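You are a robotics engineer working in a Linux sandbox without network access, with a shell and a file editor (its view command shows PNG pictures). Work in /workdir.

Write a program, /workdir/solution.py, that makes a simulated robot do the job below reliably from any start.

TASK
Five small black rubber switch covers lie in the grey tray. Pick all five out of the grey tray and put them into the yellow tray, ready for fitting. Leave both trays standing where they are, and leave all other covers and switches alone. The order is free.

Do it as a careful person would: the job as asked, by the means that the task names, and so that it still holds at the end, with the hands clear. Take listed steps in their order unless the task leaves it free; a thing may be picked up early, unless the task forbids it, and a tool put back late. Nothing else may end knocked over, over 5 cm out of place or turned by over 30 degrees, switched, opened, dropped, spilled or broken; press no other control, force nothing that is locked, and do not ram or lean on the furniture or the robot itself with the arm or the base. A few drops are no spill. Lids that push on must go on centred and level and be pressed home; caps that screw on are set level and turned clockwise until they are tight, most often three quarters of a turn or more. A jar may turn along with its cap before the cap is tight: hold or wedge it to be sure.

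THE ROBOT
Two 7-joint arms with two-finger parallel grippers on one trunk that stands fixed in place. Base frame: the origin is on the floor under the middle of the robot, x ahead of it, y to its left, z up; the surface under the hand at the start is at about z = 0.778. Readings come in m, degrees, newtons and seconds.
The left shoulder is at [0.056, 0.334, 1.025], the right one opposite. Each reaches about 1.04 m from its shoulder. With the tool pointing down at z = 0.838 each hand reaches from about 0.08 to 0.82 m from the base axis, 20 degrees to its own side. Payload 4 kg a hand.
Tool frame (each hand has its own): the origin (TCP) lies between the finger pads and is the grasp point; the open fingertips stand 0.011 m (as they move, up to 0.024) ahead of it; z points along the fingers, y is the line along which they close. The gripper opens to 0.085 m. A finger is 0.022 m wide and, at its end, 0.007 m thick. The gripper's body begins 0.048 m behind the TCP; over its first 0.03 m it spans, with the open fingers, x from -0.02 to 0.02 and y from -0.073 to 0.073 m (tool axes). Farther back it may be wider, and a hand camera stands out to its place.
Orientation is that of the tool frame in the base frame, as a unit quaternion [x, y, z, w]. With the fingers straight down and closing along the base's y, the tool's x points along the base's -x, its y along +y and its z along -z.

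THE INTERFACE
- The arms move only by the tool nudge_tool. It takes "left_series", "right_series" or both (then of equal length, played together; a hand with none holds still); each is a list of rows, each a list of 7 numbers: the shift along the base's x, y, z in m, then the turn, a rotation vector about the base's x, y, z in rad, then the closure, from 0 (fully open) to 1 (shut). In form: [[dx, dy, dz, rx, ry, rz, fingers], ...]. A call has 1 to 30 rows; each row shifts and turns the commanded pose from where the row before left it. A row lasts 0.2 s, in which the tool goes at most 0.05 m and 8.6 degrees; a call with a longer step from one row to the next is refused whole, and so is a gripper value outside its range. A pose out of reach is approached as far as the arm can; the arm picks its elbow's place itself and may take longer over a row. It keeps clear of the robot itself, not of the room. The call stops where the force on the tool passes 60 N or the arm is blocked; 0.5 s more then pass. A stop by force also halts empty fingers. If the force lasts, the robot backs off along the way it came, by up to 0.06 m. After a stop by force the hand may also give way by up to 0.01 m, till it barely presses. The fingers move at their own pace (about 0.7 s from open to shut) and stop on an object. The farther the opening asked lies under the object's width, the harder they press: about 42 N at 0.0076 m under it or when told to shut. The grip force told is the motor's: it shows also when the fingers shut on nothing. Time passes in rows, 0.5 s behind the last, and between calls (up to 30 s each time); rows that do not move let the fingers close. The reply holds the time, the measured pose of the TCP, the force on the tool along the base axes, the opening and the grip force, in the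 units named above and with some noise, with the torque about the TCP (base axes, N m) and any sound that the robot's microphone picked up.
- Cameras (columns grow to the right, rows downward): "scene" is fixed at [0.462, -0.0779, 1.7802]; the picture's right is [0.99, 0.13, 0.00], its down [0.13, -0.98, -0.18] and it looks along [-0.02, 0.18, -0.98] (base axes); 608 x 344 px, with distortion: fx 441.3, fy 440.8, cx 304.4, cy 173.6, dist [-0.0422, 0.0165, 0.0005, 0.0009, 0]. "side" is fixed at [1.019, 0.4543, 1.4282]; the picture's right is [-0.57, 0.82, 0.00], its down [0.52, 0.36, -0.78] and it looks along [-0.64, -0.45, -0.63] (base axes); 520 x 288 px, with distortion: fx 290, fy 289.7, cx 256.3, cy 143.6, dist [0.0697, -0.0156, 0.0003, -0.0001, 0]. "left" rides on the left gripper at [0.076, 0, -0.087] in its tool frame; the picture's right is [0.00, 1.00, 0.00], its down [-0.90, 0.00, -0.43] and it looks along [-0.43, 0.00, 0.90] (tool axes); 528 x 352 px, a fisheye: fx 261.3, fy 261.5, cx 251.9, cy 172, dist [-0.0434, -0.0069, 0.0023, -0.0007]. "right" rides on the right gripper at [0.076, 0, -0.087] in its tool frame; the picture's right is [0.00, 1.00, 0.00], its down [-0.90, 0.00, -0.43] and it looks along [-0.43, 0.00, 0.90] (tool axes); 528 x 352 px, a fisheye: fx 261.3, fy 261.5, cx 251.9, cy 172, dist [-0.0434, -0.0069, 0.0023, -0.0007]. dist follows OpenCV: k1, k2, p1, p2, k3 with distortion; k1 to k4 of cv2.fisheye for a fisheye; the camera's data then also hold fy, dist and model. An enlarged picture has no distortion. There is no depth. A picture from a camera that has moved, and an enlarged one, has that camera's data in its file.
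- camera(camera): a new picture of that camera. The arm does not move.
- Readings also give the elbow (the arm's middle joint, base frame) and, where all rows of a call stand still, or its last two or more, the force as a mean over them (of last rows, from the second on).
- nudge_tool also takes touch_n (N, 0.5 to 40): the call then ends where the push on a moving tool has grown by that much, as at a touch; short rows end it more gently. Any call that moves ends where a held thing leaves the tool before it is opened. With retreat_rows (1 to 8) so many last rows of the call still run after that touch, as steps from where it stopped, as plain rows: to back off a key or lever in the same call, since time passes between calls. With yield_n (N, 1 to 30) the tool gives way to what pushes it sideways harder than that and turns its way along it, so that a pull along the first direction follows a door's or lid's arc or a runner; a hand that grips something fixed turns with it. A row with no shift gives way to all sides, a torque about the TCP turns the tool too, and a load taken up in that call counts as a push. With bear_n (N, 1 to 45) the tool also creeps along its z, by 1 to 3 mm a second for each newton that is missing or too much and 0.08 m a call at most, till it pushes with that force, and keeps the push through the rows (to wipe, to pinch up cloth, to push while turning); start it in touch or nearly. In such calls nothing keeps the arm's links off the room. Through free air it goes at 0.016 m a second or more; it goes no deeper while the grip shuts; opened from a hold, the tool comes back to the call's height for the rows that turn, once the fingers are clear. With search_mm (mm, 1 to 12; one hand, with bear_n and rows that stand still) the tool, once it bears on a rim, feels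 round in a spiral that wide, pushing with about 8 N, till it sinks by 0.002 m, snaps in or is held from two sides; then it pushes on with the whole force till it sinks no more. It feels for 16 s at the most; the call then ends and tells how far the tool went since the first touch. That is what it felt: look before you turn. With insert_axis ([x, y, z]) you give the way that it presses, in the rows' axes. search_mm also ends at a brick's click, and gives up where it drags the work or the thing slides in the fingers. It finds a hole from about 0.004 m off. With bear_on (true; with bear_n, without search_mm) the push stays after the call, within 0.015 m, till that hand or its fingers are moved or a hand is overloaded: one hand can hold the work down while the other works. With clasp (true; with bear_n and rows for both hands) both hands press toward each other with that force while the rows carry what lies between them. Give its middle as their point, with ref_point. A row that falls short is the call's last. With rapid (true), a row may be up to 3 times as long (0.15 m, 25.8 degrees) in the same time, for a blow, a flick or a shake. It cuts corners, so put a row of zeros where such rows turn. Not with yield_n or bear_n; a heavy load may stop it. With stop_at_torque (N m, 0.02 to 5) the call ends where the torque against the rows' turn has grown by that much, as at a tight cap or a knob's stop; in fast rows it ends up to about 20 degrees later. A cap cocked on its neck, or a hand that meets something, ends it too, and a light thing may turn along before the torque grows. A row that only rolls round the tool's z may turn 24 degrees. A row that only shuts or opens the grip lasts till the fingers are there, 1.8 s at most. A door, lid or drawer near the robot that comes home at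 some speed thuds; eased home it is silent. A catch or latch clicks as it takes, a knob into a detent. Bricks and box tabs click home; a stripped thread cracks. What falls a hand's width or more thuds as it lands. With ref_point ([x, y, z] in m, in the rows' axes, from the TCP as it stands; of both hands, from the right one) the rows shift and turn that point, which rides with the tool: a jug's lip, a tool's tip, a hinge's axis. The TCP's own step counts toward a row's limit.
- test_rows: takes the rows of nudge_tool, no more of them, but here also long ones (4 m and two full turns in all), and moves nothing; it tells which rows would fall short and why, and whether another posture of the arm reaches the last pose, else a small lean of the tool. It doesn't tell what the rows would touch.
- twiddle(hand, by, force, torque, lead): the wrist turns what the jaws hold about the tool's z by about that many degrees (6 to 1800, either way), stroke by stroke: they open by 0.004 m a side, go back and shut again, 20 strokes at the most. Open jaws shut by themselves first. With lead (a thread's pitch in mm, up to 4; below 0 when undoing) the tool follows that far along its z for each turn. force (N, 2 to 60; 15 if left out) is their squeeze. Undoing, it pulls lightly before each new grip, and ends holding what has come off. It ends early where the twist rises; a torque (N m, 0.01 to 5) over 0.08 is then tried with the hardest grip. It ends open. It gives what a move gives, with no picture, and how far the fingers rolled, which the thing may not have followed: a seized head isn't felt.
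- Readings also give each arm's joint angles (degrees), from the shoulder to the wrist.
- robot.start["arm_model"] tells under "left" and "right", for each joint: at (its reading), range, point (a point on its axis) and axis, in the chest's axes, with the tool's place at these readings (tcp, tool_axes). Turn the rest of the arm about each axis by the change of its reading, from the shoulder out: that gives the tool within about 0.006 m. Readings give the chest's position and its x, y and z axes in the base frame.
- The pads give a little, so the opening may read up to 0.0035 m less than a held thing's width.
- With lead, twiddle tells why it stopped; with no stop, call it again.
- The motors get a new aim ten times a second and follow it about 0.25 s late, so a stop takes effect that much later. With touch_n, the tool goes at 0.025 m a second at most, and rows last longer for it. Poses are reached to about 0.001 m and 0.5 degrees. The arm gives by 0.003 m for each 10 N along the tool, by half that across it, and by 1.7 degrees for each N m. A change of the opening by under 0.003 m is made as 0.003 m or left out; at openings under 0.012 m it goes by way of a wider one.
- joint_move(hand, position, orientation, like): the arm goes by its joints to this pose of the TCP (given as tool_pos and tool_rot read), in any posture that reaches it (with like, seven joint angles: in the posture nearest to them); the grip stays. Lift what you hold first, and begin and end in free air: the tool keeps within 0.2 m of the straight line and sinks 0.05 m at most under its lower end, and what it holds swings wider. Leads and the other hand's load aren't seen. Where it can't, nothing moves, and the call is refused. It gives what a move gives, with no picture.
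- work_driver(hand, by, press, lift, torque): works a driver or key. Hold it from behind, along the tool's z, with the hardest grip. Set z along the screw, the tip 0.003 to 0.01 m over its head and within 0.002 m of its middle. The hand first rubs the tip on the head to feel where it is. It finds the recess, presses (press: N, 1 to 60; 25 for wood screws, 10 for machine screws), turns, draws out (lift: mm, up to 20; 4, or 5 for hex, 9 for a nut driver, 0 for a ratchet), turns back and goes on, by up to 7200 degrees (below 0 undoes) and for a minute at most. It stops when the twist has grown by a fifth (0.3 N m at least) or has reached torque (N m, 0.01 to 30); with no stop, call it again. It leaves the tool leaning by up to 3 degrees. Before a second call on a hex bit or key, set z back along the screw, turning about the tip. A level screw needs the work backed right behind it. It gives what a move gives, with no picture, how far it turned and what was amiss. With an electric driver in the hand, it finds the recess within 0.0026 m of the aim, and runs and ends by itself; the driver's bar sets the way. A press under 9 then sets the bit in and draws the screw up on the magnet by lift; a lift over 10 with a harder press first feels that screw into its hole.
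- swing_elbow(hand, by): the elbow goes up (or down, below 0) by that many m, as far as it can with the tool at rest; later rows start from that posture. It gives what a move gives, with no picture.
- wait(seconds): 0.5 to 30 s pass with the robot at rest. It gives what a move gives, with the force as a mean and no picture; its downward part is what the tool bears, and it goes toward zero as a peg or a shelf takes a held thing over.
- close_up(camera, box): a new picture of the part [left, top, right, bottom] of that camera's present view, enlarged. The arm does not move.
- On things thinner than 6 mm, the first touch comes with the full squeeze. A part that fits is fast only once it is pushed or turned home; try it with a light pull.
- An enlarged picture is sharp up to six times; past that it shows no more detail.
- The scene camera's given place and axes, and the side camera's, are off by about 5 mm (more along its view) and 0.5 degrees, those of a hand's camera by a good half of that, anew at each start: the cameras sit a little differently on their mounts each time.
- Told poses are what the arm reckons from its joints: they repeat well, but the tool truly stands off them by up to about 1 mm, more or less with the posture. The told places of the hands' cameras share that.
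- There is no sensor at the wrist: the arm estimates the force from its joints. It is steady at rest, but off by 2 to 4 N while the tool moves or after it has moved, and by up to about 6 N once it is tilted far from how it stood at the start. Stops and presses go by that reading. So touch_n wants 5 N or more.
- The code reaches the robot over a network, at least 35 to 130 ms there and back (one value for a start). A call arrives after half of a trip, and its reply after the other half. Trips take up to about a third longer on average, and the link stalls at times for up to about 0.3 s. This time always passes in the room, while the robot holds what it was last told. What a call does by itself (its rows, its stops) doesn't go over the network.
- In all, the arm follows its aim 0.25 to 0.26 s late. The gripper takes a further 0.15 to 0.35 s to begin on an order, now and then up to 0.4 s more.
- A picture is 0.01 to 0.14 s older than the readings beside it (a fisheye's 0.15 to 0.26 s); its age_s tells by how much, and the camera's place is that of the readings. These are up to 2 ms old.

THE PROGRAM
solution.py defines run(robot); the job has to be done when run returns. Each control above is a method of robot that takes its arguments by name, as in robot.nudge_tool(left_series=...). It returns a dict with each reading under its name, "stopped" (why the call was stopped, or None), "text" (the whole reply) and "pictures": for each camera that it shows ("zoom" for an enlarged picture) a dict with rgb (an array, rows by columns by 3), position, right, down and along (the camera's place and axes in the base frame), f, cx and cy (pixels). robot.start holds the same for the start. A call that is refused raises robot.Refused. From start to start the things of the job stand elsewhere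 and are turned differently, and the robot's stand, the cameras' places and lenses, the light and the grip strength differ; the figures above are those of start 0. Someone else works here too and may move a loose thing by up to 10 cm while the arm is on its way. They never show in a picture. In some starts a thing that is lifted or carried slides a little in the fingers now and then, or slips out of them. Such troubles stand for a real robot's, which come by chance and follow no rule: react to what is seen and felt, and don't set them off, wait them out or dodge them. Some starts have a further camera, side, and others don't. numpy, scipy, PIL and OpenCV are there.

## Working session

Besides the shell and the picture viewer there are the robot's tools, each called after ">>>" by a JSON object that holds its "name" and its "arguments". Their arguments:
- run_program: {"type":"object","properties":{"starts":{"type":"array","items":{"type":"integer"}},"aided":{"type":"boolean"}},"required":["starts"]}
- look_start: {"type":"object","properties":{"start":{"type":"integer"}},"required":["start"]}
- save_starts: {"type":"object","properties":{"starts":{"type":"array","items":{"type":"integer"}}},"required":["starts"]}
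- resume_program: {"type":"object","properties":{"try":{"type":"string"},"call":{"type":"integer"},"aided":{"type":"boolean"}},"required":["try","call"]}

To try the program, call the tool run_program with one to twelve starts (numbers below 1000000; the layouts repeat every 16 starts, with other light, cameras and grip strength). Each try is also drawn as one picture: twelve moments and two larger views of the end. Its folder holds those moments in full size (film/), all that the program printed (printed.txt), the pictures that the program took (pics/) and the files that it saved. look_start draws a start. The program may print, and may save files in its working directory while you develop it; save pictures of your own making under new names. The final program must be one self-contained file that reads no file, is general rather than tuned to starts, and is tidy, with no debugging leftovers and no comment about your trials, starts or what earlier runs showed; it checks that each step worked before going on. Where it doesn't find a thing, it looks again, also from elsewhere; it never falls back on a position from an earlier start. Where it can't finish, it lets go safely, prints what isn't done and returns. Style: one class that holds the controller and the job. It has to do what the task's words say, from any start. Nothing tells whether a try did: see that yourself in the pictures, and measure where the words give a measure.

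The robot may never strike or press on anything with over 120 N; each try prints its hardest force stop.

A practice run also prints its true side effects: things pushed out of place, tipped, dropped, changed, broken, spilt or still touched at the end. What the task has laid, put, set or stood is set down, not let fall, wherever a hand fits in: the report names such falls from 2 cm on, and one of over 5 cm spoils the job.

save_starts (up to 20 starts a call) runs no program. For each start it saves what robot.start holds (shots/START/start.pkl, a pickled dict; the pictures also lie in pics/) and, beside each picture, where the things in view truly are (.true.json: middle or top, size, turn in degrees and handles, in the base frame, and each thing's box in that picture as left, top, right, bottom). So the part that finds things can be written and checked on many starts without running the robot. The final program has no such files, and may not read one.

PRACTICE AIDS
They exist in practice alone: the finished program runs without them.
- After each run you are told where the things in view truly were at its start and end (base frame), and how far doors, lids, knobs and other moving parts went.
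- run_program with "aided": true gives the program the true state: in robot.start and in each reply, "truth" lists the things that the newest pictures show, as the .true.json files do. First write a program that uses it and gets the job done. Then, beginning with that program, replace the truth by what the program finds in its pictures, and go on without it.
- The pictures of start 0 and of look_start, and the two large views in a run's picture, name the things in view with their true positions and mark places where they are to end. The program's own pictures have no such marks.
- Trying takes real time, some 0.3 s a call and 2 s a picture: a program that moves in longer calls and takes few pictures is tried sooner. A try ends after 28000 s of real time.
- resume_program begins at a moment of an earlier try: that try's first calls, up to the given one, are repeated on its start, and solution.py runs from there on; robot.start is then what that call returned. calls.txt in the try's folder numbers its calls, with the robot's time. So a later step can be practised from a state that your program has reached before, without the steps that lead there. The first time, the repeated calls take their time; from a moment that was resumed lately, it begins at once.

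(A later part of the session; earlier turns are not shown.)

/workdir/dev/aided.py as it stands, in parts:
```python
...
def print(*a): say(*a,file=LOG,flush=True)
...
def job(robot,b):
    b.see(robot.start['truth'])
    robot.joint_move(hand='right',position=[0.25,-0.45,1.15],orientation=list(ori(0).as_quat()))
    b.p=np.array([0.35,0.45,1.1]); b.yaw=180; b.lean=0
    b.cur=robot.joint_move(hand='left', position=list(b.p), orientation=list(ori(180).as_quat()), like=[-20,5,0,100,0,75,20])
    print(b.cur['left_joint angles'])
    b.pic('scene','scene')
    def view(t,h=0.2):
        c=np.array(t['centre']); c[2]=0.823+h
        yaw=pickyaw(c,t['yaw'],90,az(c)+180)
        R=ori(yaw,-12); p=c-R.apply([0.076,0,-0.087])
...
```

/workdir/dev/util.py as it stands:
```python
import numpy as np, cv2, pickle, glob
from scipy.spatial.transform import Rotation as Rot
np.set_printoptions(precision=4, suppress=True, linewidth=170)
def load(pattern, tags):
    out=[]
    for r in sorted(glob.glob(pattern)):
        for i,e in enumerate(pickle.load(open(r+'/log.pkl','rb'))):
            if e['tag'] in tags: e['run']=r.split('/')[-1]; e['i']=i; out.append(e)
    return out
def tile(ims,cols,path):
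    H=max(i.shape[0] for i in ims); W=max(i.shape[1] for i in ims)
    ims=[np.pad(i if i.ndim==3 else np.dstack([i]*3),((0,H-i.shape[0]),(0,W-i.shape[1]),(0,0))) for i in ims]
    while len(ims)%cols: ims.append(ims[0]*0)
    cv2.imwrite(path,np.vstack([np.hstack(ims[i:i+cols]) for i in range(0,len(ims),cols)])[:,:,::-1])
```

View /workdir/dev/t.png

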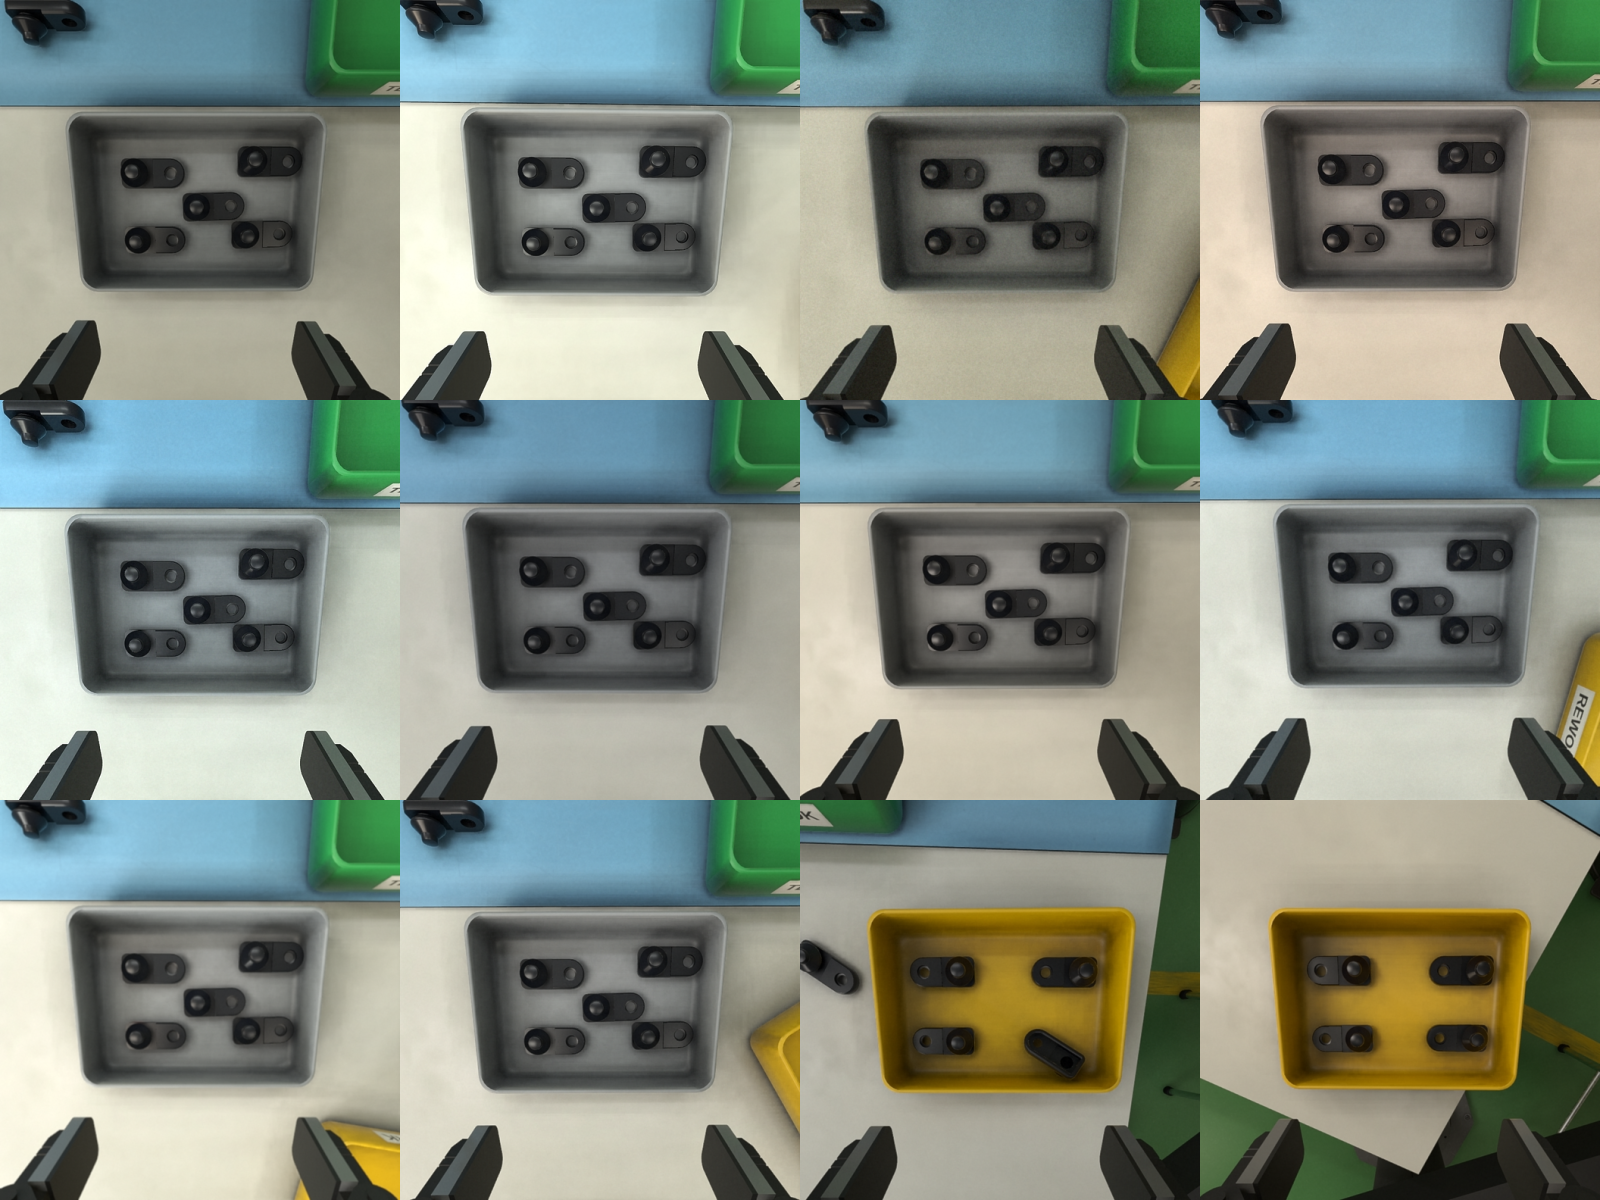

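View /workdir/dev/t2.png

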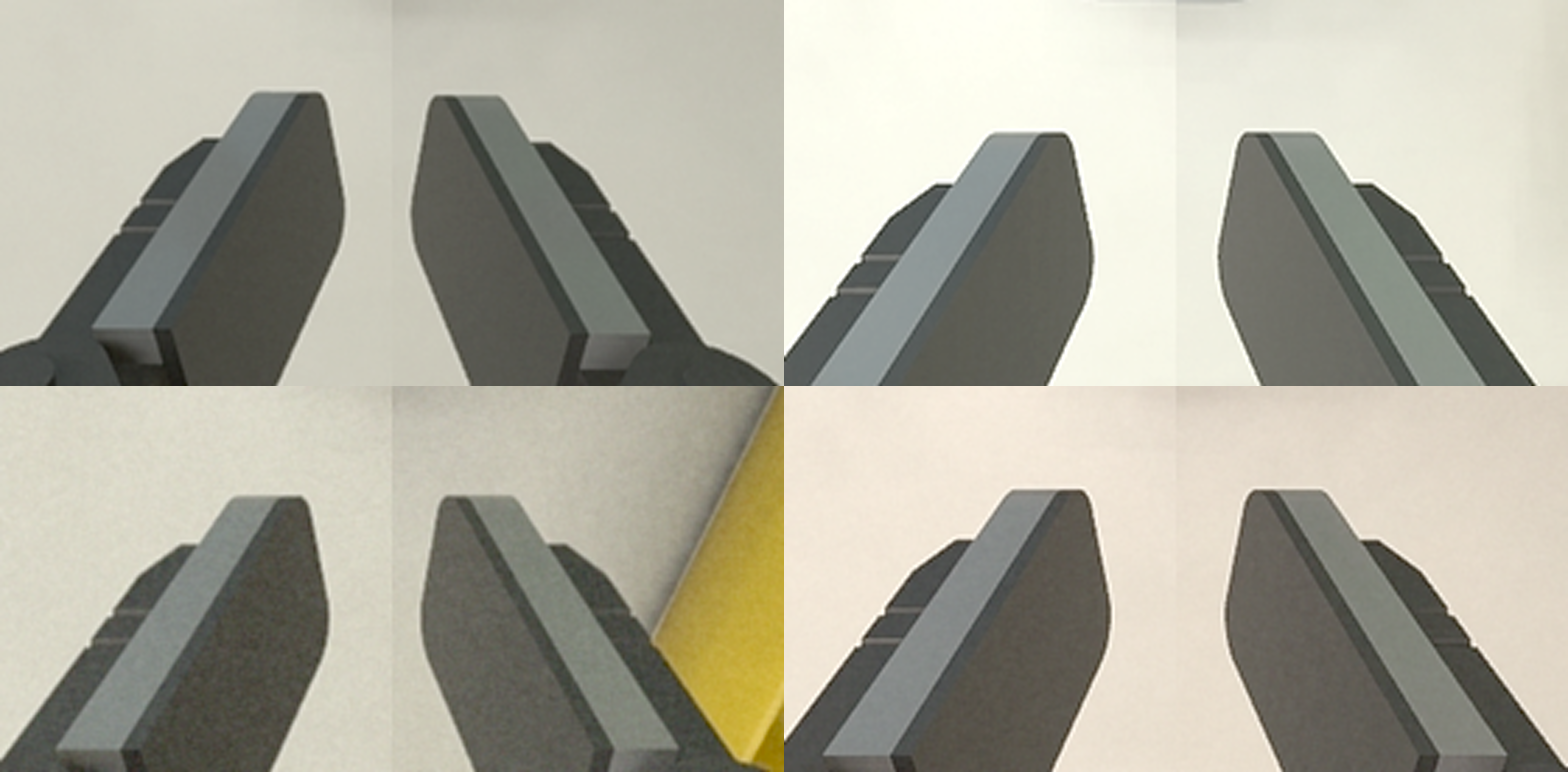

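```bash
cd /workdir; python3 - <<'E'
import sys; sys.path.insert(0,'dev')
from util import *
A=[]
for s in range(16):
    d=pickle.load(open(f'shots/{s}/start.pkl','rb'))
    for h in ['left','right']:
        p=d['pictures'][h]; T=np.array(d['arm_model'][h]['tool_axes']).T
        A.append(np.r_[T.T@(p['position']-d[h+'_tool_pos']),T.T@p['along'],p['f'],p['cx'],p['cy']])
A=np.array(A); print(A.mean(0),A.std(0))
E
cat > dev/vision.py <<'E'
import itertools
from types import SimpleNamespace

import cv2
import numpy as np
from scipy.spatial.transform import Rotation

# Lengths are in metres, angles in degrees. A pose on the bench is (x, y, yaw).
BENCH_Z = 0.778
TRAY_HALF = np.array([0.085, 0.060])
TRAY_HEIGHT = 0.045
TRAY_FLOOR = 0.004
TRAY_WALL = 0.003
TRAY_CORNER = 0.010
TRAY_DRAFT = 0.003

COVER_HALF = np.array([0.025, 0.011])
PLATE_HEIGHT = 0.007
BOOT_OFFSET = -0.014
HOLE_OFFSET = 0.014

CAMERA_AT = np.array([0.076, 0.0, -0.087])
CAMERA_AXES = np.array([[0.0, 1.0, 0.0], [-0.9032, 0.0, -0.4292], [-0.4292, 0.0, 0.9032]])
FULL_OPENING = 0.085


def unit(yaw):
    angle = np.radians(yaw)
    return np.stack([np.cos(angle), np.sin(angle)], -1)


def turned(xy, yaw):
    c, s = np.cos(np.radians(yaw)), np.sin(np.radians(yaw))
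    return np.stack([c * xy[..., 0] - s * xy[..., 1], s * xy[..., 0] + c * xy[..., 1]], -1)


def at_height(xy, z):
    return np.concatenate([xy, np.broadcast_to(z, xy.shape[:-1])[..., None]], -1)


def grid(*axes):
    return np.array(list(itertools.product(*axes)), float)


def outline(half, radius, spacing):
    """Points and outward normals round a rectangle; radius: of the corners at +x and at -x."""
    points, normals = [], []
    radii = np.broadcast_to(radius, 2)[[0, 1, 1, 0]]
    centres = np.array([[1, 1], [-1, 1], [-1, -1], [1, -1]]) * (half - radii[:, None])
    for k in range(4):
        count = max(1, round(radii[k] * np.pi / 2 / spacing))
        arc = unit(90 * (k + (np.arange(count) + 0.5) / count))
        side, following = unit(90.0 * (k + 1)), (k + 1) % 4
        a, b = centres[k] + radii[k] * side, centres[following] + radii[following] * side
        count = round(np.linalg.norm(b - a) / spacing)
        share = (np.arange(count)[:, None] + 0.5) / max(count, 1)
        points += [centres[k] + radii[k] * arc, a + share * (b - a)]
        normals += [arc, np.tile(side, (count, 1))]
    return np.vstack(points), np.vstack(normals)


def tip_ahead(opening):
    """How far the fingertips stand ahead of the TCP: they swing forward as they shut."""
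    return np.sqrt(0.0575 ** 2 - (opening / 2 - 0.0056) ** 2) - 0.0332


def read_picture(shot):
    rgb = cv2.GaussianBlur(shot["rgb"].astype(np.float32), (0, 0), 0.7)
    rgb /= max(np.percentile(rgb.max(2), 90), 1.0)
    return SimpleNamespace(
        rgb=rgb, position=np.array(shot["position"], float),
        axes=np.array([shot["right"], shot["down"], shot["along"]], float),
        focal=np.array([shot["f"], shot.get("fy", shot["f"])]),
        centre=np.array([shot["cx"], shot["cy"]]),
        model=shot.get("model"), dist=shot.get("dist"))


def project(pic, points):
    local = (points - pic.position) @ pic.axes.T
    xy = local[..., :2] / np.maximum(local[..., 2:], 1e-3)
    r2 = (xy ** 2).sum(-1, keepdims=True)
    if pic.model == "fisheye":
        r = np.sqrt(r2) + 1e-9
        theta = np.arctan(r)
        xy = xy * theta * np.polyval([*pic.dist[::-1], 1], theta ** 2) / r
    elif pic.model:
        xy = xy * np.polyval([pic.dist[4], pic.dist[1], pic.dist[0], 1], np.minimum(r2, 2))
    return xy * pic.focal + pic.centre


def sample(pic, image, points):
    """The image at an array (n, m, 3) of points; NaN where it doesn't show them."""
    pixels = np.clip(project(pic, points), -1e4, 1e4).astype(np.float32)
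    return cv2.remap(image, pixels, None, cv2.INTER_LINEAR,
                     borderMode=cv2.BORDER_CONSTANT, borderValue=(np.nan,) * 4)


def plan_view(pic, image, centre, radius, z, cell):
    """The image as seen from straight above on the plane z, and the places of its cells."""
    steps = np.arange(-round(radius / cell), round(radius / cell) + 1) * cell
    xy = np.stack(np.meshgrid(steps, steps), -1) + centre[:2]
    return sample(pic, image, at_height(xy, z)), xy


def brightness(rgb):
    return rgb.max(-1)


def edge_contrast(pic, image, points, normals, reach):
    return sample(pic, image, points + reach * normals) - sample(pic, image, points - reach * normals)


def edge_score(contrast, scale):
    return np.nan_to_num(contrast / np.hypot(contrast, scale)).mean(-1)


def climb(score, start, step, levels):
    """Pattern search. score(candidates, size) is told how coarse the search still is."""
    moves = grid(*[(0, -1, 1) if s else (0,) for s in step]) * step
    best = np.array(start, float)
    for level in range(levels):
        size = 0.5 ** level
        for _ in range(12):
            values = score(best + size * moves, size)
            winner = int(np.argmax(values))
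            best = best + size * moves[winner]
            if winner == 0:
                break
    return best, values[winner]


def finger_outline():
    """Edges of the open fingers that the hand camera sees against the bench (tool frame)."""
    inner, tip = 0.0426, 0.011
    edges = [((0.011, 0.0075, -0.005), (0.011, 0.0075, -0.010), (0, 1, 0), 4),
             ((0.0103, 0.001, -0.0018), (0.0103, 0.0065, -0.0018), (0.83, 0, 0.55), 12),
             ((0.006, 0, 0), (-0.006, 0, 0), (0, -1, 0), 10),
             ((-0.011, 0, -0.007), (-0.011, 0, -0.025), (0, -1, 0), 10)]
    points = np.vstack([np.linspace(a, b, n) for a, b, _, n in edges]) + [0, inner, tip]
    normals = np.vstack([np.tile(normal, (n, 1)) for _, _, normal, n in edges])
    mirror = np.array([1, -1, 1])
    return np.vstack([points, points * mirror]), np.vstack([normals, normals * mirror])


def tool_in_picture(pic):
    axes = pic.axes.T @ CAMERA_AXES
    return pic.position - axes @ CAMERA_AT, axes


def camera_offset(pic):
    """How far the hand camera sits off its told place (tool axes), from the open fingers."""
    tcp, axes = tool_in_picture(pic)
    points, normals = finger_outline()
    image = brightness(pic.rgb)

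    def contrast(offsets, reach):
        return edge_contrast(pic, image, tcp + (points - offsets[:, None]) @ axes.T, normals @ axes.T, reach)

    trials = grid(*[np.arange(-0.012, 0.0121, 0.0015)] * 3)
    start = trials[np.argmax(edge_score(contrast(trials, 0.0013), 0.2))]
    offset, _ = climb(lambda o, size: edge_score(contrast(o, max(0.001 * size, 0.0003)), 0.4),
                      start, [0.001] * 3, 5)
    return offset, np.mean(contrast(offset[None], 0.0006) > 0.12)
E
cat > dev/t_cal.py <<'E'
import sys; sys.path.insert(0,'dev')
from util import *
from vision import *
L=load('runs/007*',['greyz','yellow0z'])
ims=[];O=[]
for e in L:
    if e['i']>8: continue
    pic=read_picture(e['pic']); o,q=camera_offset(pic); print(e['run'],e['tag'],o*1000,round(q,2))
    if e['i']==4:
        O.append(o)
        tcp,ax=tool_in_picture(pic); P,N=finger_outline(); uv=project(pic,tcp+(P-o)@ax.T)
        im=cv2.resize(e['pic']['rgb'],None,fx=4,fy=4,interpolation=cv2.INTER_CUBIC)
        for u,v in uv: cv2.circle(im,(round(u*4+1.5),round(v*4+1.5)),1,(255,0,0),-1)
        ims.append(np.hstack([im[1640:,200:580],im[1640:,1520:1900]]))
print(np.mean(O,0)*1000,np.std(O,0)*1000)
tile(ims[:4],2,'dev/t.png')
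E
python3 dev/t_cal.py
```

```text
[  0.0763  -0.0001  -0.0867  -0.4304  -0.0002   0.9026 261.3    251.9    172.    ] [0.0006 0.0006 0.0006 0.0006 0.0013 0.0003 0.     0.     0.    ]
007_start10 yellow0z [ 2.6875  1.75   -4.0625] 0.97
007_start10 greyz [ 2.625  1.75  -4.   ] 0.96
007_start10 greyz [ 3.0625  1.75   -4.625 ] 0.97
007_start12 yellow0z [1.125  2.3125 5.375 ] 0.79
007_start12 greyz [1.   2.25 5.5 ] 0.86
007_start12 greyz [1.   2.25 5.5 ] 0.86
007_start13 yellow0z [1.6875 1.9375 0.5625] 0.81
007_start13 greyz [1.8125 2.     0.4375] 0.92
007_start13 greyz [1.875  2.     0.3125] 0.92
007_start15 yellow0z [-0.8125  0.9375  3.125 ] 0.61
007_start15 greyz [-0.8125  0.875   3.125 ] 0.92
007_start15 greyz [-0.75   0.875  3.   ] 0.92
007_start3 yellow0z [ 3.875  -0.5625  1.125 ] 0.82
007_start3 greyz [ 4.     -0.5625  0.875 ] 0.89
007_start3 greyz [ 4.1875 -0.5625  0.6875] 0.89
007_start4 yellow0z [0.0625 0.625  3.    ] 0.78
007_start4 greyz [0.375 0.625 2.75 ] 0.89
007_start4 greyz [0.3125 0.625  2.875 ] 0.89
007_start5 yellow0z [ 5.5     2.25   -9.3125] 0.46
007_start5 greyz [ 1.     -0.25   -2.8125] 0.97
007_start5 greyz [ 1.0625 -0.1875 -3.25  ] 0.96
007_start6 yellow0z [ 3.8125 -1.625  -7.4375] 0.72
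007_start6 greyz [-0.8125 -3.9375 -1.0625] 0.86
007_start6 greyz [-0.8125 -3.9375 -1.0625] 0.86
007_start7 yellow0z [ 0.375   2.0625 -2.875 ] 0.72
007_start7 greyz [ 0.1875  2.0625 -3.125 ] 0.92
007_start7 greyz [ 0.6875  2.125  -3.875 ] 0.94
007_start8 yellow0z [ 1.4375 -0.875   0.9375] 0.92
007_start8 greyz [ 1.3125 -0.875   1.0625] 0.92
007_start8 greyz [ 1.375 -0.875  0.875] 0.92
[1.0687 0.3937 0.275 ] [1.4132 1.8065 2.8933]
```

View /workdir/dev/t.png

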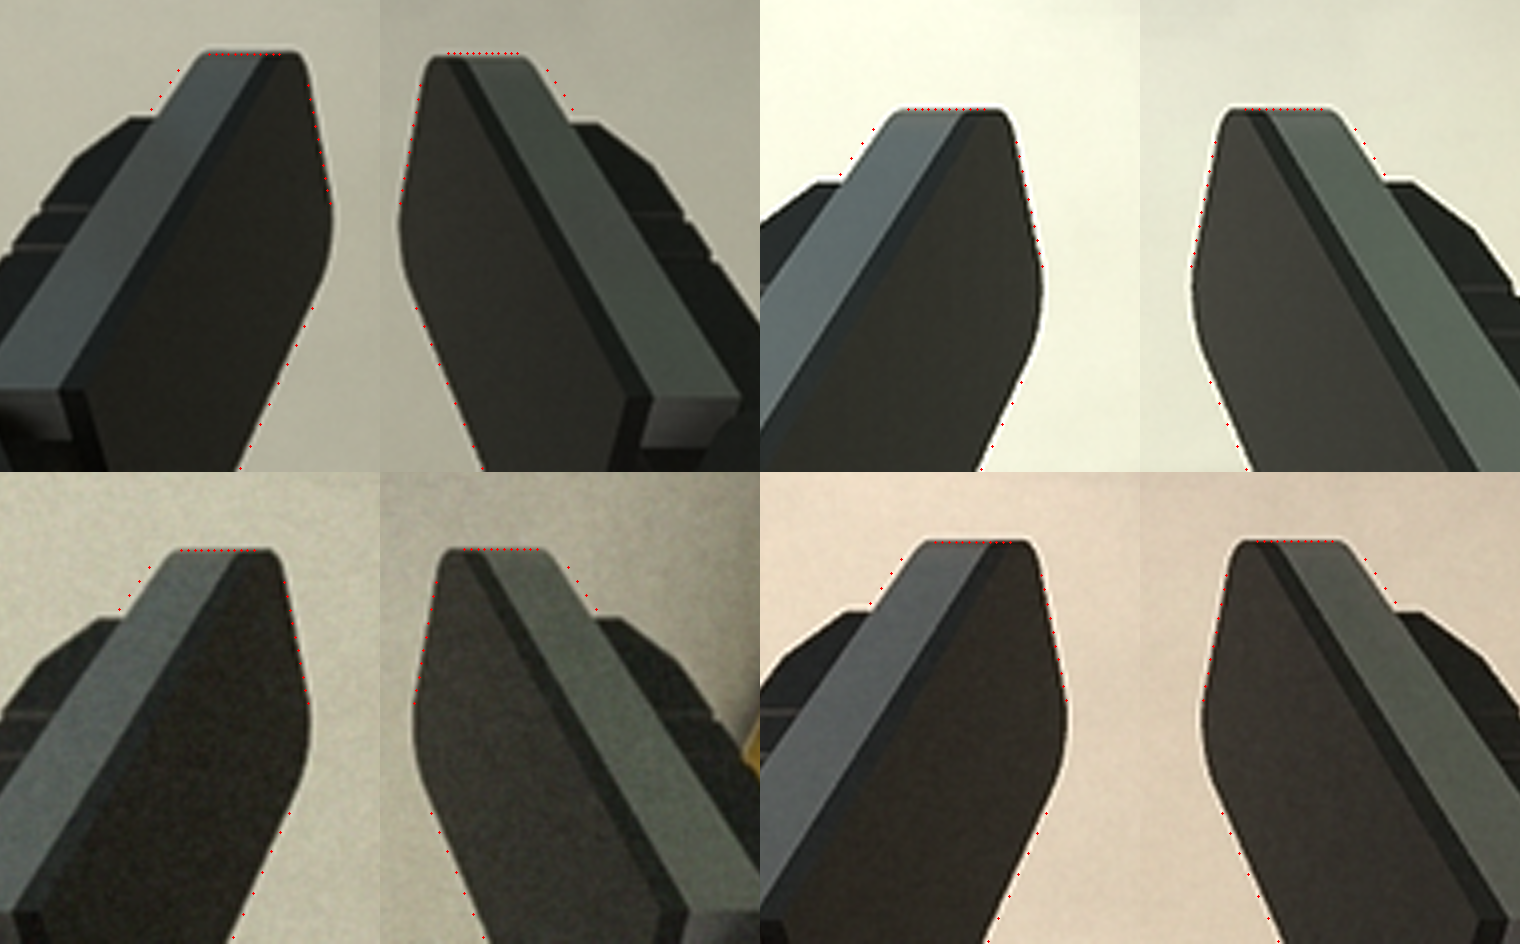

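```bash
cd /workdir; ls; ls dev runs; cat dev/vision.py
```

```text
dev
pics
runs
shots
solution.py
start0
dev:
aided.py
base.py
kin.py
logtile.py
m1.png
m2.png
mont.py
t.png
t2.png
t_cal.py
tile.py
util.py
vision.py

runs:
002_start0
003_start0
004_start0
005_start0
006_start0
006_start1
006_start2
007_start10
007_start12
007_start13
007_start15
007_start3
007_start4
007_start5
007_start6
007_start7
007_start8
import itertools
from types import SimpleNamespace

import cv2
import numpy as np
from scipy.spatial.transform import Rotation

# Lengths are in metres, angles in degrees. A pose on the bench is (x, y, yaw).
BENCH_Z = 0.778
TRAY_HALF = np.array([0.085, 0.060])
TRAY_HEIGHT = 0.045
TRAY_FLOOR = 0.004
TRAY_WALL = 0.003
TRAY_CORNER = 0.010
TRAY_DRAFT = 0.003

COVER_HALF = np.array([0.025, 0.011])
PLATE_HEIGHT = 0.007
BOOT_OFFSET = -0.014
HOLE_OFFSET = 0.014

CAMERA_AT = np.array([0.076, 0.0, -0.087])
CAMERA_AXES = np.array([[0.0, 1.0, 0.0], [-0.9032, 0.0, -0.4292], [-0.4292, 0.0, 0.9032]])
FULL_OPENING = 0.085


def unit(yaw):
    angle = np.radians(yaw)
    return np.stack([np.cos(angle), np.sin(angle)], -1)


def turned(xy, yaw):
    c, s = np.cos(np.radians(yaw)), np.sin(np.radians(yaw))
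    return np.stack([c * xy[..., 0] - s * xy[..., 1], s * xy[..., 0] + c * xy[..., 1]], -1)


def at_height(xy, z):
    return np.concatenate([xy, np.broadcast_to(z, xy.shape[:-1])[..., None]], -1)


def grid(*axes):
    return np.array(list(itertools.product(*axes)), float)


def outline(half, radius, spacing):
    """Points and outward normals round a rectangle; radius: of the corners at +x and at -x."""
    points, normals = [], []
    radii = np.broadcast_to(radius, 2)[[0, 1, 1, 0]]
    centres = np.array([[1, 1], [-1, 1], [-1, -1], [1, -1]]) * (half - radii[:, None])
    for k in range(4):
        count = max(1, round(radii[k] * np.pi / 2 / spacing))
        arc = unit(90 * (k + (np.arange(count) + 0.5) / count))
        side, following = unit(90.0 * (k + 1)), (k + 1) % 4
        a, b = centres[k] + radii[k] * side, centres[following] + radii[following] * side
        count = round(np.linalg.norm(b - a) / spacing)
        share = (np.arange(count)[:, None] + 0.5) / max(count, 1)
        points += [centres[k] + radii[k] * arc, a + share * (b - a)]
        normals += [arc, np.tile(side, (count, 1))]
    return np.vstack(points), np.vstack(normals)


def tip_ahead(opening):
    """How far the fingertips stand ahead of the TCP: they swing forward as they shut."""
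    return np.sqrt(0.0575 ** 2 - (opening / 2 - 0.0056) ** 2) - 0.0332


def read_picture(shot):
    rgb = cv2.GaussianBlur(shot["rgb"].astype(np.float32), (0, 0), 0.7)
    rgb /= max(np.percentile(rgb.max(2), 90), 1.0)
    return SimpleNamespace(
        rgb=rgb, position=np.array(shot["position"], float),
        axes=np.array([shot["right"], shot["down"], shot["along"]], float),
        focal=np.array([shot["f"], shot.get("fy", shot["f"])]),
        centre=np.array([shot["cx"], shot["cy"]]),
        model=shot.get("model"), dist=shot.get("dist"))


def project(pic, points):
    local = (points - pic.position) @ pic.axes.T
    xy = local[..., :2] / np.maximum(local[..., 2:], 1e-3)
    r2 = (xy ** 2).sum(-1, keepdims=True)
    if pic.model == "fisheye":
        r = np.sqrt(r2) + 1e-9
        theta = np.arctan(r)
        xy = xy * theta * np.polyval([*pic.dist[::-1], 1], theta ** 2) / r
    elif pic.model:
        xy = xy * np.polyval([pic.dist[4], pic.dist[1], pic.dist[0], 1], np.minimum(r2, 2))
    return xy * pic.focal + pic.centre


def sample(pic, image, points):
    """The image at an array (n, m, 3) of points; NaN where it doesn't show them."""
    pixels = np.clip(project(pic, points), -1e4, 1e4).astype(np.float32)
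    return cv2.remap(image, pixels, None, cv2.INTER_LINEAR,
                     borderMode=cv2.BORDER_CONSTANT, borderValue=(np.nan,) * 4)


def plan_view(pic, image, centre, radius, z, cell):
    """The image as seen from straight above on the plane z, and the places of its cells."""
    steps = np.arange(-round(radius / cell), round(radius / cell) + 1) * cell
    xy = np.stack(np.meshgrid(steps, steps), -1) + centre[:2]
    return sample(pic, image, at_height(xy, z)), xy


def brightness(rgb):
    return rgb.max(-1)


def edge_contrast(pic, image, points, normals, reach):
    return sample(pic, image, points + reach * normals) - sample(pic, image, points - reach * normals)


def edge_score(contrast, scale):
    return np.nan_to_num(contrast / np.hypot(contrast, scale)).mean(-1)


def climb(score, start, step, levels):
    """Pattern search. score(candidates, size) is told how coarse the search still is."""
    moves = grid(*[(0, -1, 1) if s else (0,) for s in step]) * step
    best = np.array(start, float)
    for level in range(levels):
        size = 0.5 ** level
        for _ in range(12):
            values = score(best + size * moves, size)
            winner = int(np.argmax(values))
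            best = best + size * moves[winner]
            if winner == 0:
                break
    return best, values[winner]


def finger_outline():
    """Edges of the open fingers that the hand camera sees against the bench (tool frame)."""
    inner, tip = 0.0426, 0.011
    edges = [((0.011, 0.0075, -0.005), (0.011, 0.0075, -0.010), (0, 1, 0), 4),
             ((0.0103, 0.001, -0.0018), (0.0103, 0.0065, -0.0018), (0.83, 0, 0.55), 12),
             ((0.006, 0, 0), (-0.006, 0, 0), (0, -1, 0), 10),
             ((-0.011, 0, -0.007), (-0.011, 0, -0.025), (0, -1, 0), 10)]
    points = np.vstack([np.linspace(a, b, n) for a, b, _, n in edges]) + [0, inner, tip]
    normals = np.vstack([np.tile(normal, (n, 1)) for _, _, normal, n in edges])
    mirror = np.array([1, -1, 1])
    return np.vstack([points, points * mirror]), np.vstack([normals, normals * mirror])


def tool_in_picture(pic):
    axes = pic.axes.T @ CAMERA_AXES
    return pic.position - axes @ CAMERA_AT, axes


def camera_offset(pic):
    """How far the hand camera sits off its told place (tool axes), from the open fingers."""
    tcp, axes = tool_in_picture(pic)
    points, normals = finger_outline()
    image = brightness(pic.rgb)

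    def contrast(offsets, reach):
        return edge_contrast(pic, image, tcp + (points - offsets[:, None]) @ axes.T, normals @ axes.T, reach)

    trials = grid(*[np.arange(-0.012, 0.0121, 0.0015)] * 3)
    start = trials[np.argmax(edge_score(contrast(trials, 0.0013), 0.2))]
    offset, _ = climb(lambda o, size: edge_score(contrast(o, max(0.001 * size, 0.0003)), 0.4),
                      start, [0.001] * 3, 5)
    return offset, np.mean(contrast(offset[None], 0.0006) > 0.12)
```

```bash
cd /workdir; cat dev/aided.py; cat dev/util.py; cat dev/t_cal.py; cat dev/kin.py
```

```text
import numpy as np, pickle
from scipy.spatial.transform import Rotation as Rot
np.set_printoptions(precision=4, suppress=True, linewidth=150)
LOG=open('log.txt','w')
say=print
def print(*a): say(*a,file=LOG,flush=True)
def ori(yaw, lean=0):
    return Rot.from_euler('z', yaw, degrees=True)*Rot.from_euler('y', -lean, degrees=True)*Rot.from_quat([0,1,0,0])
def U(yaw): return np.array([np.cos(np.radians(yaw)),np.sin(np.radians(yaw)),0])
SH=np.array([0.06,0.33,1.025])
def az(p): return np.degrees(np.arctan2(p[1]-SH[1],p[0]-SH[0]))
def reach(p,yaw,lean): return np.linalg.norm(p-0.3095*ori(yaw,lean).as_matrix()[:,2]-SH)
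class B:
    def __init__(s, robot):
        s.r=robot; s.cur=robot.start; s.g=0; s.log=[]; s.known={}
    def go(s,p=None,yaw=None,lean=None,w=None,step=0.04,**kw):
        p=s.p if p is None else np.array(p,float); yaw=s.yaw if yaw is None else yaw; lean=s.lean if lean is None else lean
        if w is not None: s.g=float(np.clip(1-w/0.085,0,1))
        s.p=np.array(s.cur['left_tool_pos'])
        n=int(max(np.linalg.norm(p-s.p)/step,np.hypot(yaw-s.yaw,lean-s.lean)/8))+1
        Rs=[ori(s.yaw+(yaw-s.yaw)*i/n,s.lean+(lean-s.lean)*i/n) for i in range(n+1)]
        rows=[list((p-s.p)/n)+list((Rs[i+1]*Rs[i].inv()).as_rotvec())+[s.g] for i in range(n)]
        for i in range(0,n,30): s.cur=s.r.nudge_tool(left_series=rows[i:i+30],**kw)
        s.p,s.yaw,s.lean=p,yaw,lean
        if s.cur['stopped'] or 'out of reach' in s.cur['text']:
            s.p=np.array(s.cur['left_tool_pos'])
            Y=Rot.from_quat(s.cur['left_tool_rot']).as_matrix()
            y=np.degrees(np.arctan2(-Y[0,1],Y[1,1])); s.yaw=az(s.p)+(y-az(s.p))%360
            s.lean=np.degrees(np.arcsin(Y[:,2]@U(y)))
            say('STOP',s.cur['time'],str(s.cur['stopped'])[:70],s.p)
    def st(s, tag, hand='left'):
        c=s.cur
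        print(tag, c['time'], np.array(c['left_tool_pos'])-s.p, 'F',c[hand+'_contact_force'],'w',c[hand+'_gripper_width'],'gf',c[hand+'_grasp_force'], [l for l in c['text'].split('\n') if not l.startswith(('left_','right_','chest','time','left joints','right joints'))])
    def pic(s,tag,cam='left',box=None):
        r=s.r.close_up(camera=cam,box=box) if box else s.r.camera(camera=cam)
        p=list(r['pictures'].values())[0]
        s.log.append(dict(tag=tag,pic=p,truth=r['truth'],cur={k:v for k,v in s.cur.items() if k not in('pictures','truth')}))
        s.see(r['truth'])
        return r['truth']
    def see(s,th):
        for t in th:
            if 'tray' in t['name']:
                k=s.known.get(t['name'])
                if k and np.linalg.norm(np.subtract(k['centre'],t['centre']))>0.0025: say('MOVED',s.cur['time'],t['name'],k['centre'],k['yaw'],t['centre'],t['yaw'])
                s.known[t['name']]=t
    def tray(s,n): return [t for k,t in s.known.items() if n in k][0]
def local(t,p):
    d=np.array(p)-t['centre']; return np.array([d@U(t['yaw']),d@U(t['yaw']+90)])
def inside(t,c): l=local(t,c['centre']); return abs(l[0])<0.085 and abs(l[1])<0.06
def pickyaw(p,y,period,near):
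    c=[y+period*k for k in range(-8,9) if 40<y+period*k-az(p)<320]
    return min(c,key=lambda a:abs(a-near))
def run(robot):
    b=B(robot)
    try: job(robot,b)
    finally: pickle.dump(b.log,open('log.pkl','wb'))
def job(robot,b):
    b.see(robot.start['truth'])
    robot.joint_move(hand='right',position=[0.25,-0.45,1.15],orientation=list(ori(0).as_quat()))
    b.p=np.array([0.35,0.45,1.1]); b.yaw=180; b.lean=0
    b.cur=robot.joint_move(hand='left', position=list(b.p), orientation=list(ori(180).as_quat()), like=[-20,5,0,100,0,75,20])
    print(b.cur['left_joint angles'])
    b.pic('scene','scene')
    def view(t,h=0.2):
        c=np.array(t['centre']); c[2]=0.823+h
        yaw=pickyaw(c,t['yaw'],90,az(c)+180)
        R=ori(yaw,-12); p=c-R.apply([0.076,0,-0.087])
        b.go(p,yaw,-12)
    slots=[(0.047,0.026),(-0.047,-0.026),(0.047,-0.026),(-0.047,0.026),(0,0)]
    k=0
    for it in range(6):
        if it==0:
            view(b.tray('yellow')); b.pic('yellow0'); b.pic('yellow0z',box=[122,0,382,260])
        b.go(w=0.085); view(b.tray('grey')); b.st('view')
        if it==0: b.pic('grey')
        th=b.pic('greyz',box=[122,0,382,260])
        g=b.tray('grey'); y=b.tray('yellow')
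        cs=[t for t in th if t['name']=='new rubber cover' and not inside(y,t)]
        print([(np.round(local(g,c['centre']),3).tolist(),c['yaw'],c['tilt']) for c in cs])
        for c in cs:
            if c['tilt']>5 or not inside(g,c): say('FALLEN',c['centre'],c['yaw'],c['tilt'],local(g,c['centre']))
        cs=[c for c in cs if c['tilt']<10 and inside(g,c)]
        if not cs: break
        c=min(cs,key=lambda c:abs(local(g,c['centre'])[1]))
        p=np.array(c['centre']); zf=c['foot_top_z'][0]
        boot=inside(g,c) and abs(local(g,p)[1])>0.029
        if boot: p=p-0.014*U(c['yaw']); yaw=pickyaw(p,c['yaw']+90,180,az(p)+180); tip=0.014; w=0.03
        else: yaw=pickyaw(p,c['yaw'],180,az(p)+180); tip=0.0035; w=0.028
        p[2]=zf+tip
        for lean in [0,-4,-8,-12,-16,-20]:
            tcp=p-0.0235*ori(yaw,lean).as_matrix()[:,2]+[0,0,0.008*abs(np.sin(np.radians(lean)))]
            if reach(np.r_[tcp[:2],0.875],yaw,lean)<0.722: break
        b.go([tcp[0],tcp[1],0.86],yaw,lean,w=w); b.st('hover')
        th=b.pic('hover',box=[152,100,352,300])
        c2=min([t for t in th if t['name']=='new rubber cover'] or [c],key=lambda t:np.linalg.norm(np.subtract(t['centre'],c['centre'])))
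        if np.linalg.norm(np.subtract(c2['centre'],c['centre']))>0.003: say('COVER MOVED',c,c2); continue
        b.go(tcp,step=0.008,touch_n=6); b.st('down')
        b.go(w=0); b.st('grip')
        b.go([tcp[0],tcp[1],0.833+tcp[2]-zf],step=0.015); b.st('lift')
        if b.cur['left_gripper_width']<0.005: b.pic('lost'); continue
        y=b.tray('yellow')
        def target(y):
            s=np.array(y['centre'])+slots[k][0]*U(y['yaw'])+slots[k][1]*U(y['yaw']+90)
            d=pickyaw(s,y['yaw']+yaw-c['yaw'],180,az(s)+180)-yaw
            s=s+Rot.from_euler('z',d,degrees=True).apply(tcp-c['centre']); s[2]=b.p[2]
            return s,yaw+d
        s,y2=target(y)
        b.go(s,y2,step=0.03); b.st('carry')
        th=b.pic('held')
        print([(c['centre'],c['yaw'],c['tilt']) for c in th if c['name']=='new rubber cover'])
        if b.cur['left_gripper_width']<0.005: b.pic('lost','scene'); b.go([b.p[0],b.p[1],0.95]); print(b.pic('lost')); continue
        h=[t for t in th if t['name']=='new rubber cover' and t['centre'][2]>0.81]
        if h:
            rel=Rot.from_quat(b.cur['left_tool_rot']).inv().apply(np.array(h[0]['centre'])-b.cur['left_tool_pos']); rel0=ori(yaw,lean).inv().apply(c['centre']-tcp)
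            if np.linalg.norm(rel-rel0)>0.0025 or h[0]['tilt']>3: say('SLID',rel-rel0,h[0]['tilt'],'boot' if boot else '')
        y=b.tray('yellow'); s2,y3=target(y)
        if np.linalg.norm(s2-s)>0.002: b.go(s2,y3)
        b.go([b.p[0],b.p[1],0.782+tcp[2]-zf+0.001],step=0.008,touch_n=6); b.st('set')
        b.go(w=0.02 if boot else 0.029)
        b.go([b.p[0],b.p[1],0.87],step=0.02); k+=1
        if k==5: break
    b.go(w=0.085); view(b.tray('yellow')); th=b.pic('end',box=[122,0,382,260]); y=b.tray('yellow')
    say('END',[(np.round(local(y,c['centre']),3).tolist(),c['tilt']) for c in th if c['name']=='new rubber cover'])
import numpy as np, cv2, pickle, glob
from scipy.spatial.transform import Rotation as Rot
np.set_printoptions(precision=4, suppress=True, linewidth=170)
def load(pattern, tags):
    out=[]
    for r in sorted(glob.glob(pattern)):
        for i,e in enumerate(pickle.load(open(r+'/log.pkl','rb'))):
            if e['tag'] in tags: e['run']=r.split('/')[-1]; e['i']=i; out.append(e)
    return out
def tile(ims,cols,path):
    H=max(i.shape[0] for i in ims); W=max(i.shape[1] for i in ims)
    ims=[np.pad(i if i.ndim==3 else np.dstack([i]*3),((0,H-i.shape[0]),(0,W-i.shape[1]),(0,0))) for i in ims]
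    while len(ims)%cols: ims.append(ims[0]*0)
    cv2.imwrite(path,np.vstack([np.hstack(ims[i:i+cols]) for i in range(0,len(ims),cols)])[:,:,::-1])
import sys; sys.path.insert(0,'dev')
from util import *
from vision import *
L=load('runs/007*',['greyz','yellow0z'])
ims=[];O=[]
for e in L:
    if e['i']>8: continue
    pic=read_picture(e['pic']); o,q=camera_offset(pic); print(e['run'],e['tag'],o*1000,round(q,2))
    if e['i']==4:
        O.append(o)
        tcp,ax=tool_in_picture(pic); P,N=finger_outline(); uv=project(pic,tcp+(P-o)@ax.T)
        im=cv2.resize(e['pic']['rgb'],None,fx=4,fy=4,interpolation=cv2.INTER_CUBIC)
        for u,v in uv: cv2.circle(im,(round(u*4+1.5),round(v*4+1.5)),1,(255,0,0),-1)
        ims.append(np.hstack([im[1640:,200:580],im[1640:,1520:1900]]))
print(np.mean(O,0)*1000,np.std(O,0)*1000)
tile(ims[:4],2,'dev/t.png')
import numpy as np, pickle
from scipy.spatial.transform import Rotation as Rot
from scipy.optimize import least_squares
class Arm:
    def __init__(s, m, chest):
        s.at=np.array(m['at']); s.rng=np.array(m['range']); s.pt=np.array(m['point'])+chest
        s.ax=np.array(m['axis']); s.ax/=np.linalg.norm(s.ax,axis=1)[:,None]
        s.tcp=np.array(m['tcp'])+chest; s.R=Rot.from_matrix(np.array(m['tool_axes']).T).as_matrix()
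    def fk(s,q):
        R=np.eye(3); t=np.zeros(3); pts=[]
        for i in range(7):
            pts.append(R@s.pt[i]+t)
            Ri=Rot.from_rotvec(s.ax[i]*np.radians(q[i]-s.at[i])).as_matrix()
            t=R@(s.pt[i]-Ri@s.pt[i])+t; R=R@Ri
        return R@s.tcp+t, R@s.R, np.array(pts)
    def ik(s,p,R,q0,w=1e-4):
        def f(q):
            a,b,_=s.fk(q)
            return np.r_[a-p,0.3*Rot.from_matrix(b@R.T).as_rotvec(),w*np.radians(q-q0)]
        r=least_squares(f,np.clip(q0,s.rng[:,0]+1,s.rng[:,1]-1),bounds=(s.rng[:,0],s.rng[:,1]))
        return r.x,np.linalg.norm(r.fun[:6])
def down(yaw): return (Rot.from_euler('z',yaw,degrees=True)*Rot.from_quat([0,1,0,0])).as_matrix()
if __name__=='__main__':
    np.set_printoptions(precision=3,suppress=True)
    for st in range(16):
        d=pickle.load(open(f'shots/{st}/start.pkl','rb'))
        print(st,d['left_joint angles'],d['left_elbow'],d['right_joint angles'],d['chest position'])
    d=pickle.load(open('shots/0/start.pkl','rb'))
    A=Arm(d['arm_model']['left'],np.array(d['chest position']))
    p,R,pts=A.fk([2.3, 71.0, -110.8, 35.0, 95.9, 117.3, 175.6]); print(p,Rot.from_matrix(R).as_quat(),pts)
    for p in [(0.7,0.078,0.9),(0.7,0.078,0.8),(0.72,0.049,0.8),(0.778,0.119,0.8),(0.743,0.084,0.8),(0.743,0.084,0.86),(0.45,-0.13,0.8),(0.36,-0.09,0.8),(0.45,0.07,0.8)]:
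        q,e=A.ik(np.array(p),down(45),np.array([20,50,0,50,0,80,100.]))
        print(p,q,e,A.fk(q)[2][3])
        q,e=A.ik(np.array(p),down(45),np.array([20,50,-170,50,170,80,100.]))
        print(p,q,e,A.fk(q)[2][3])
```

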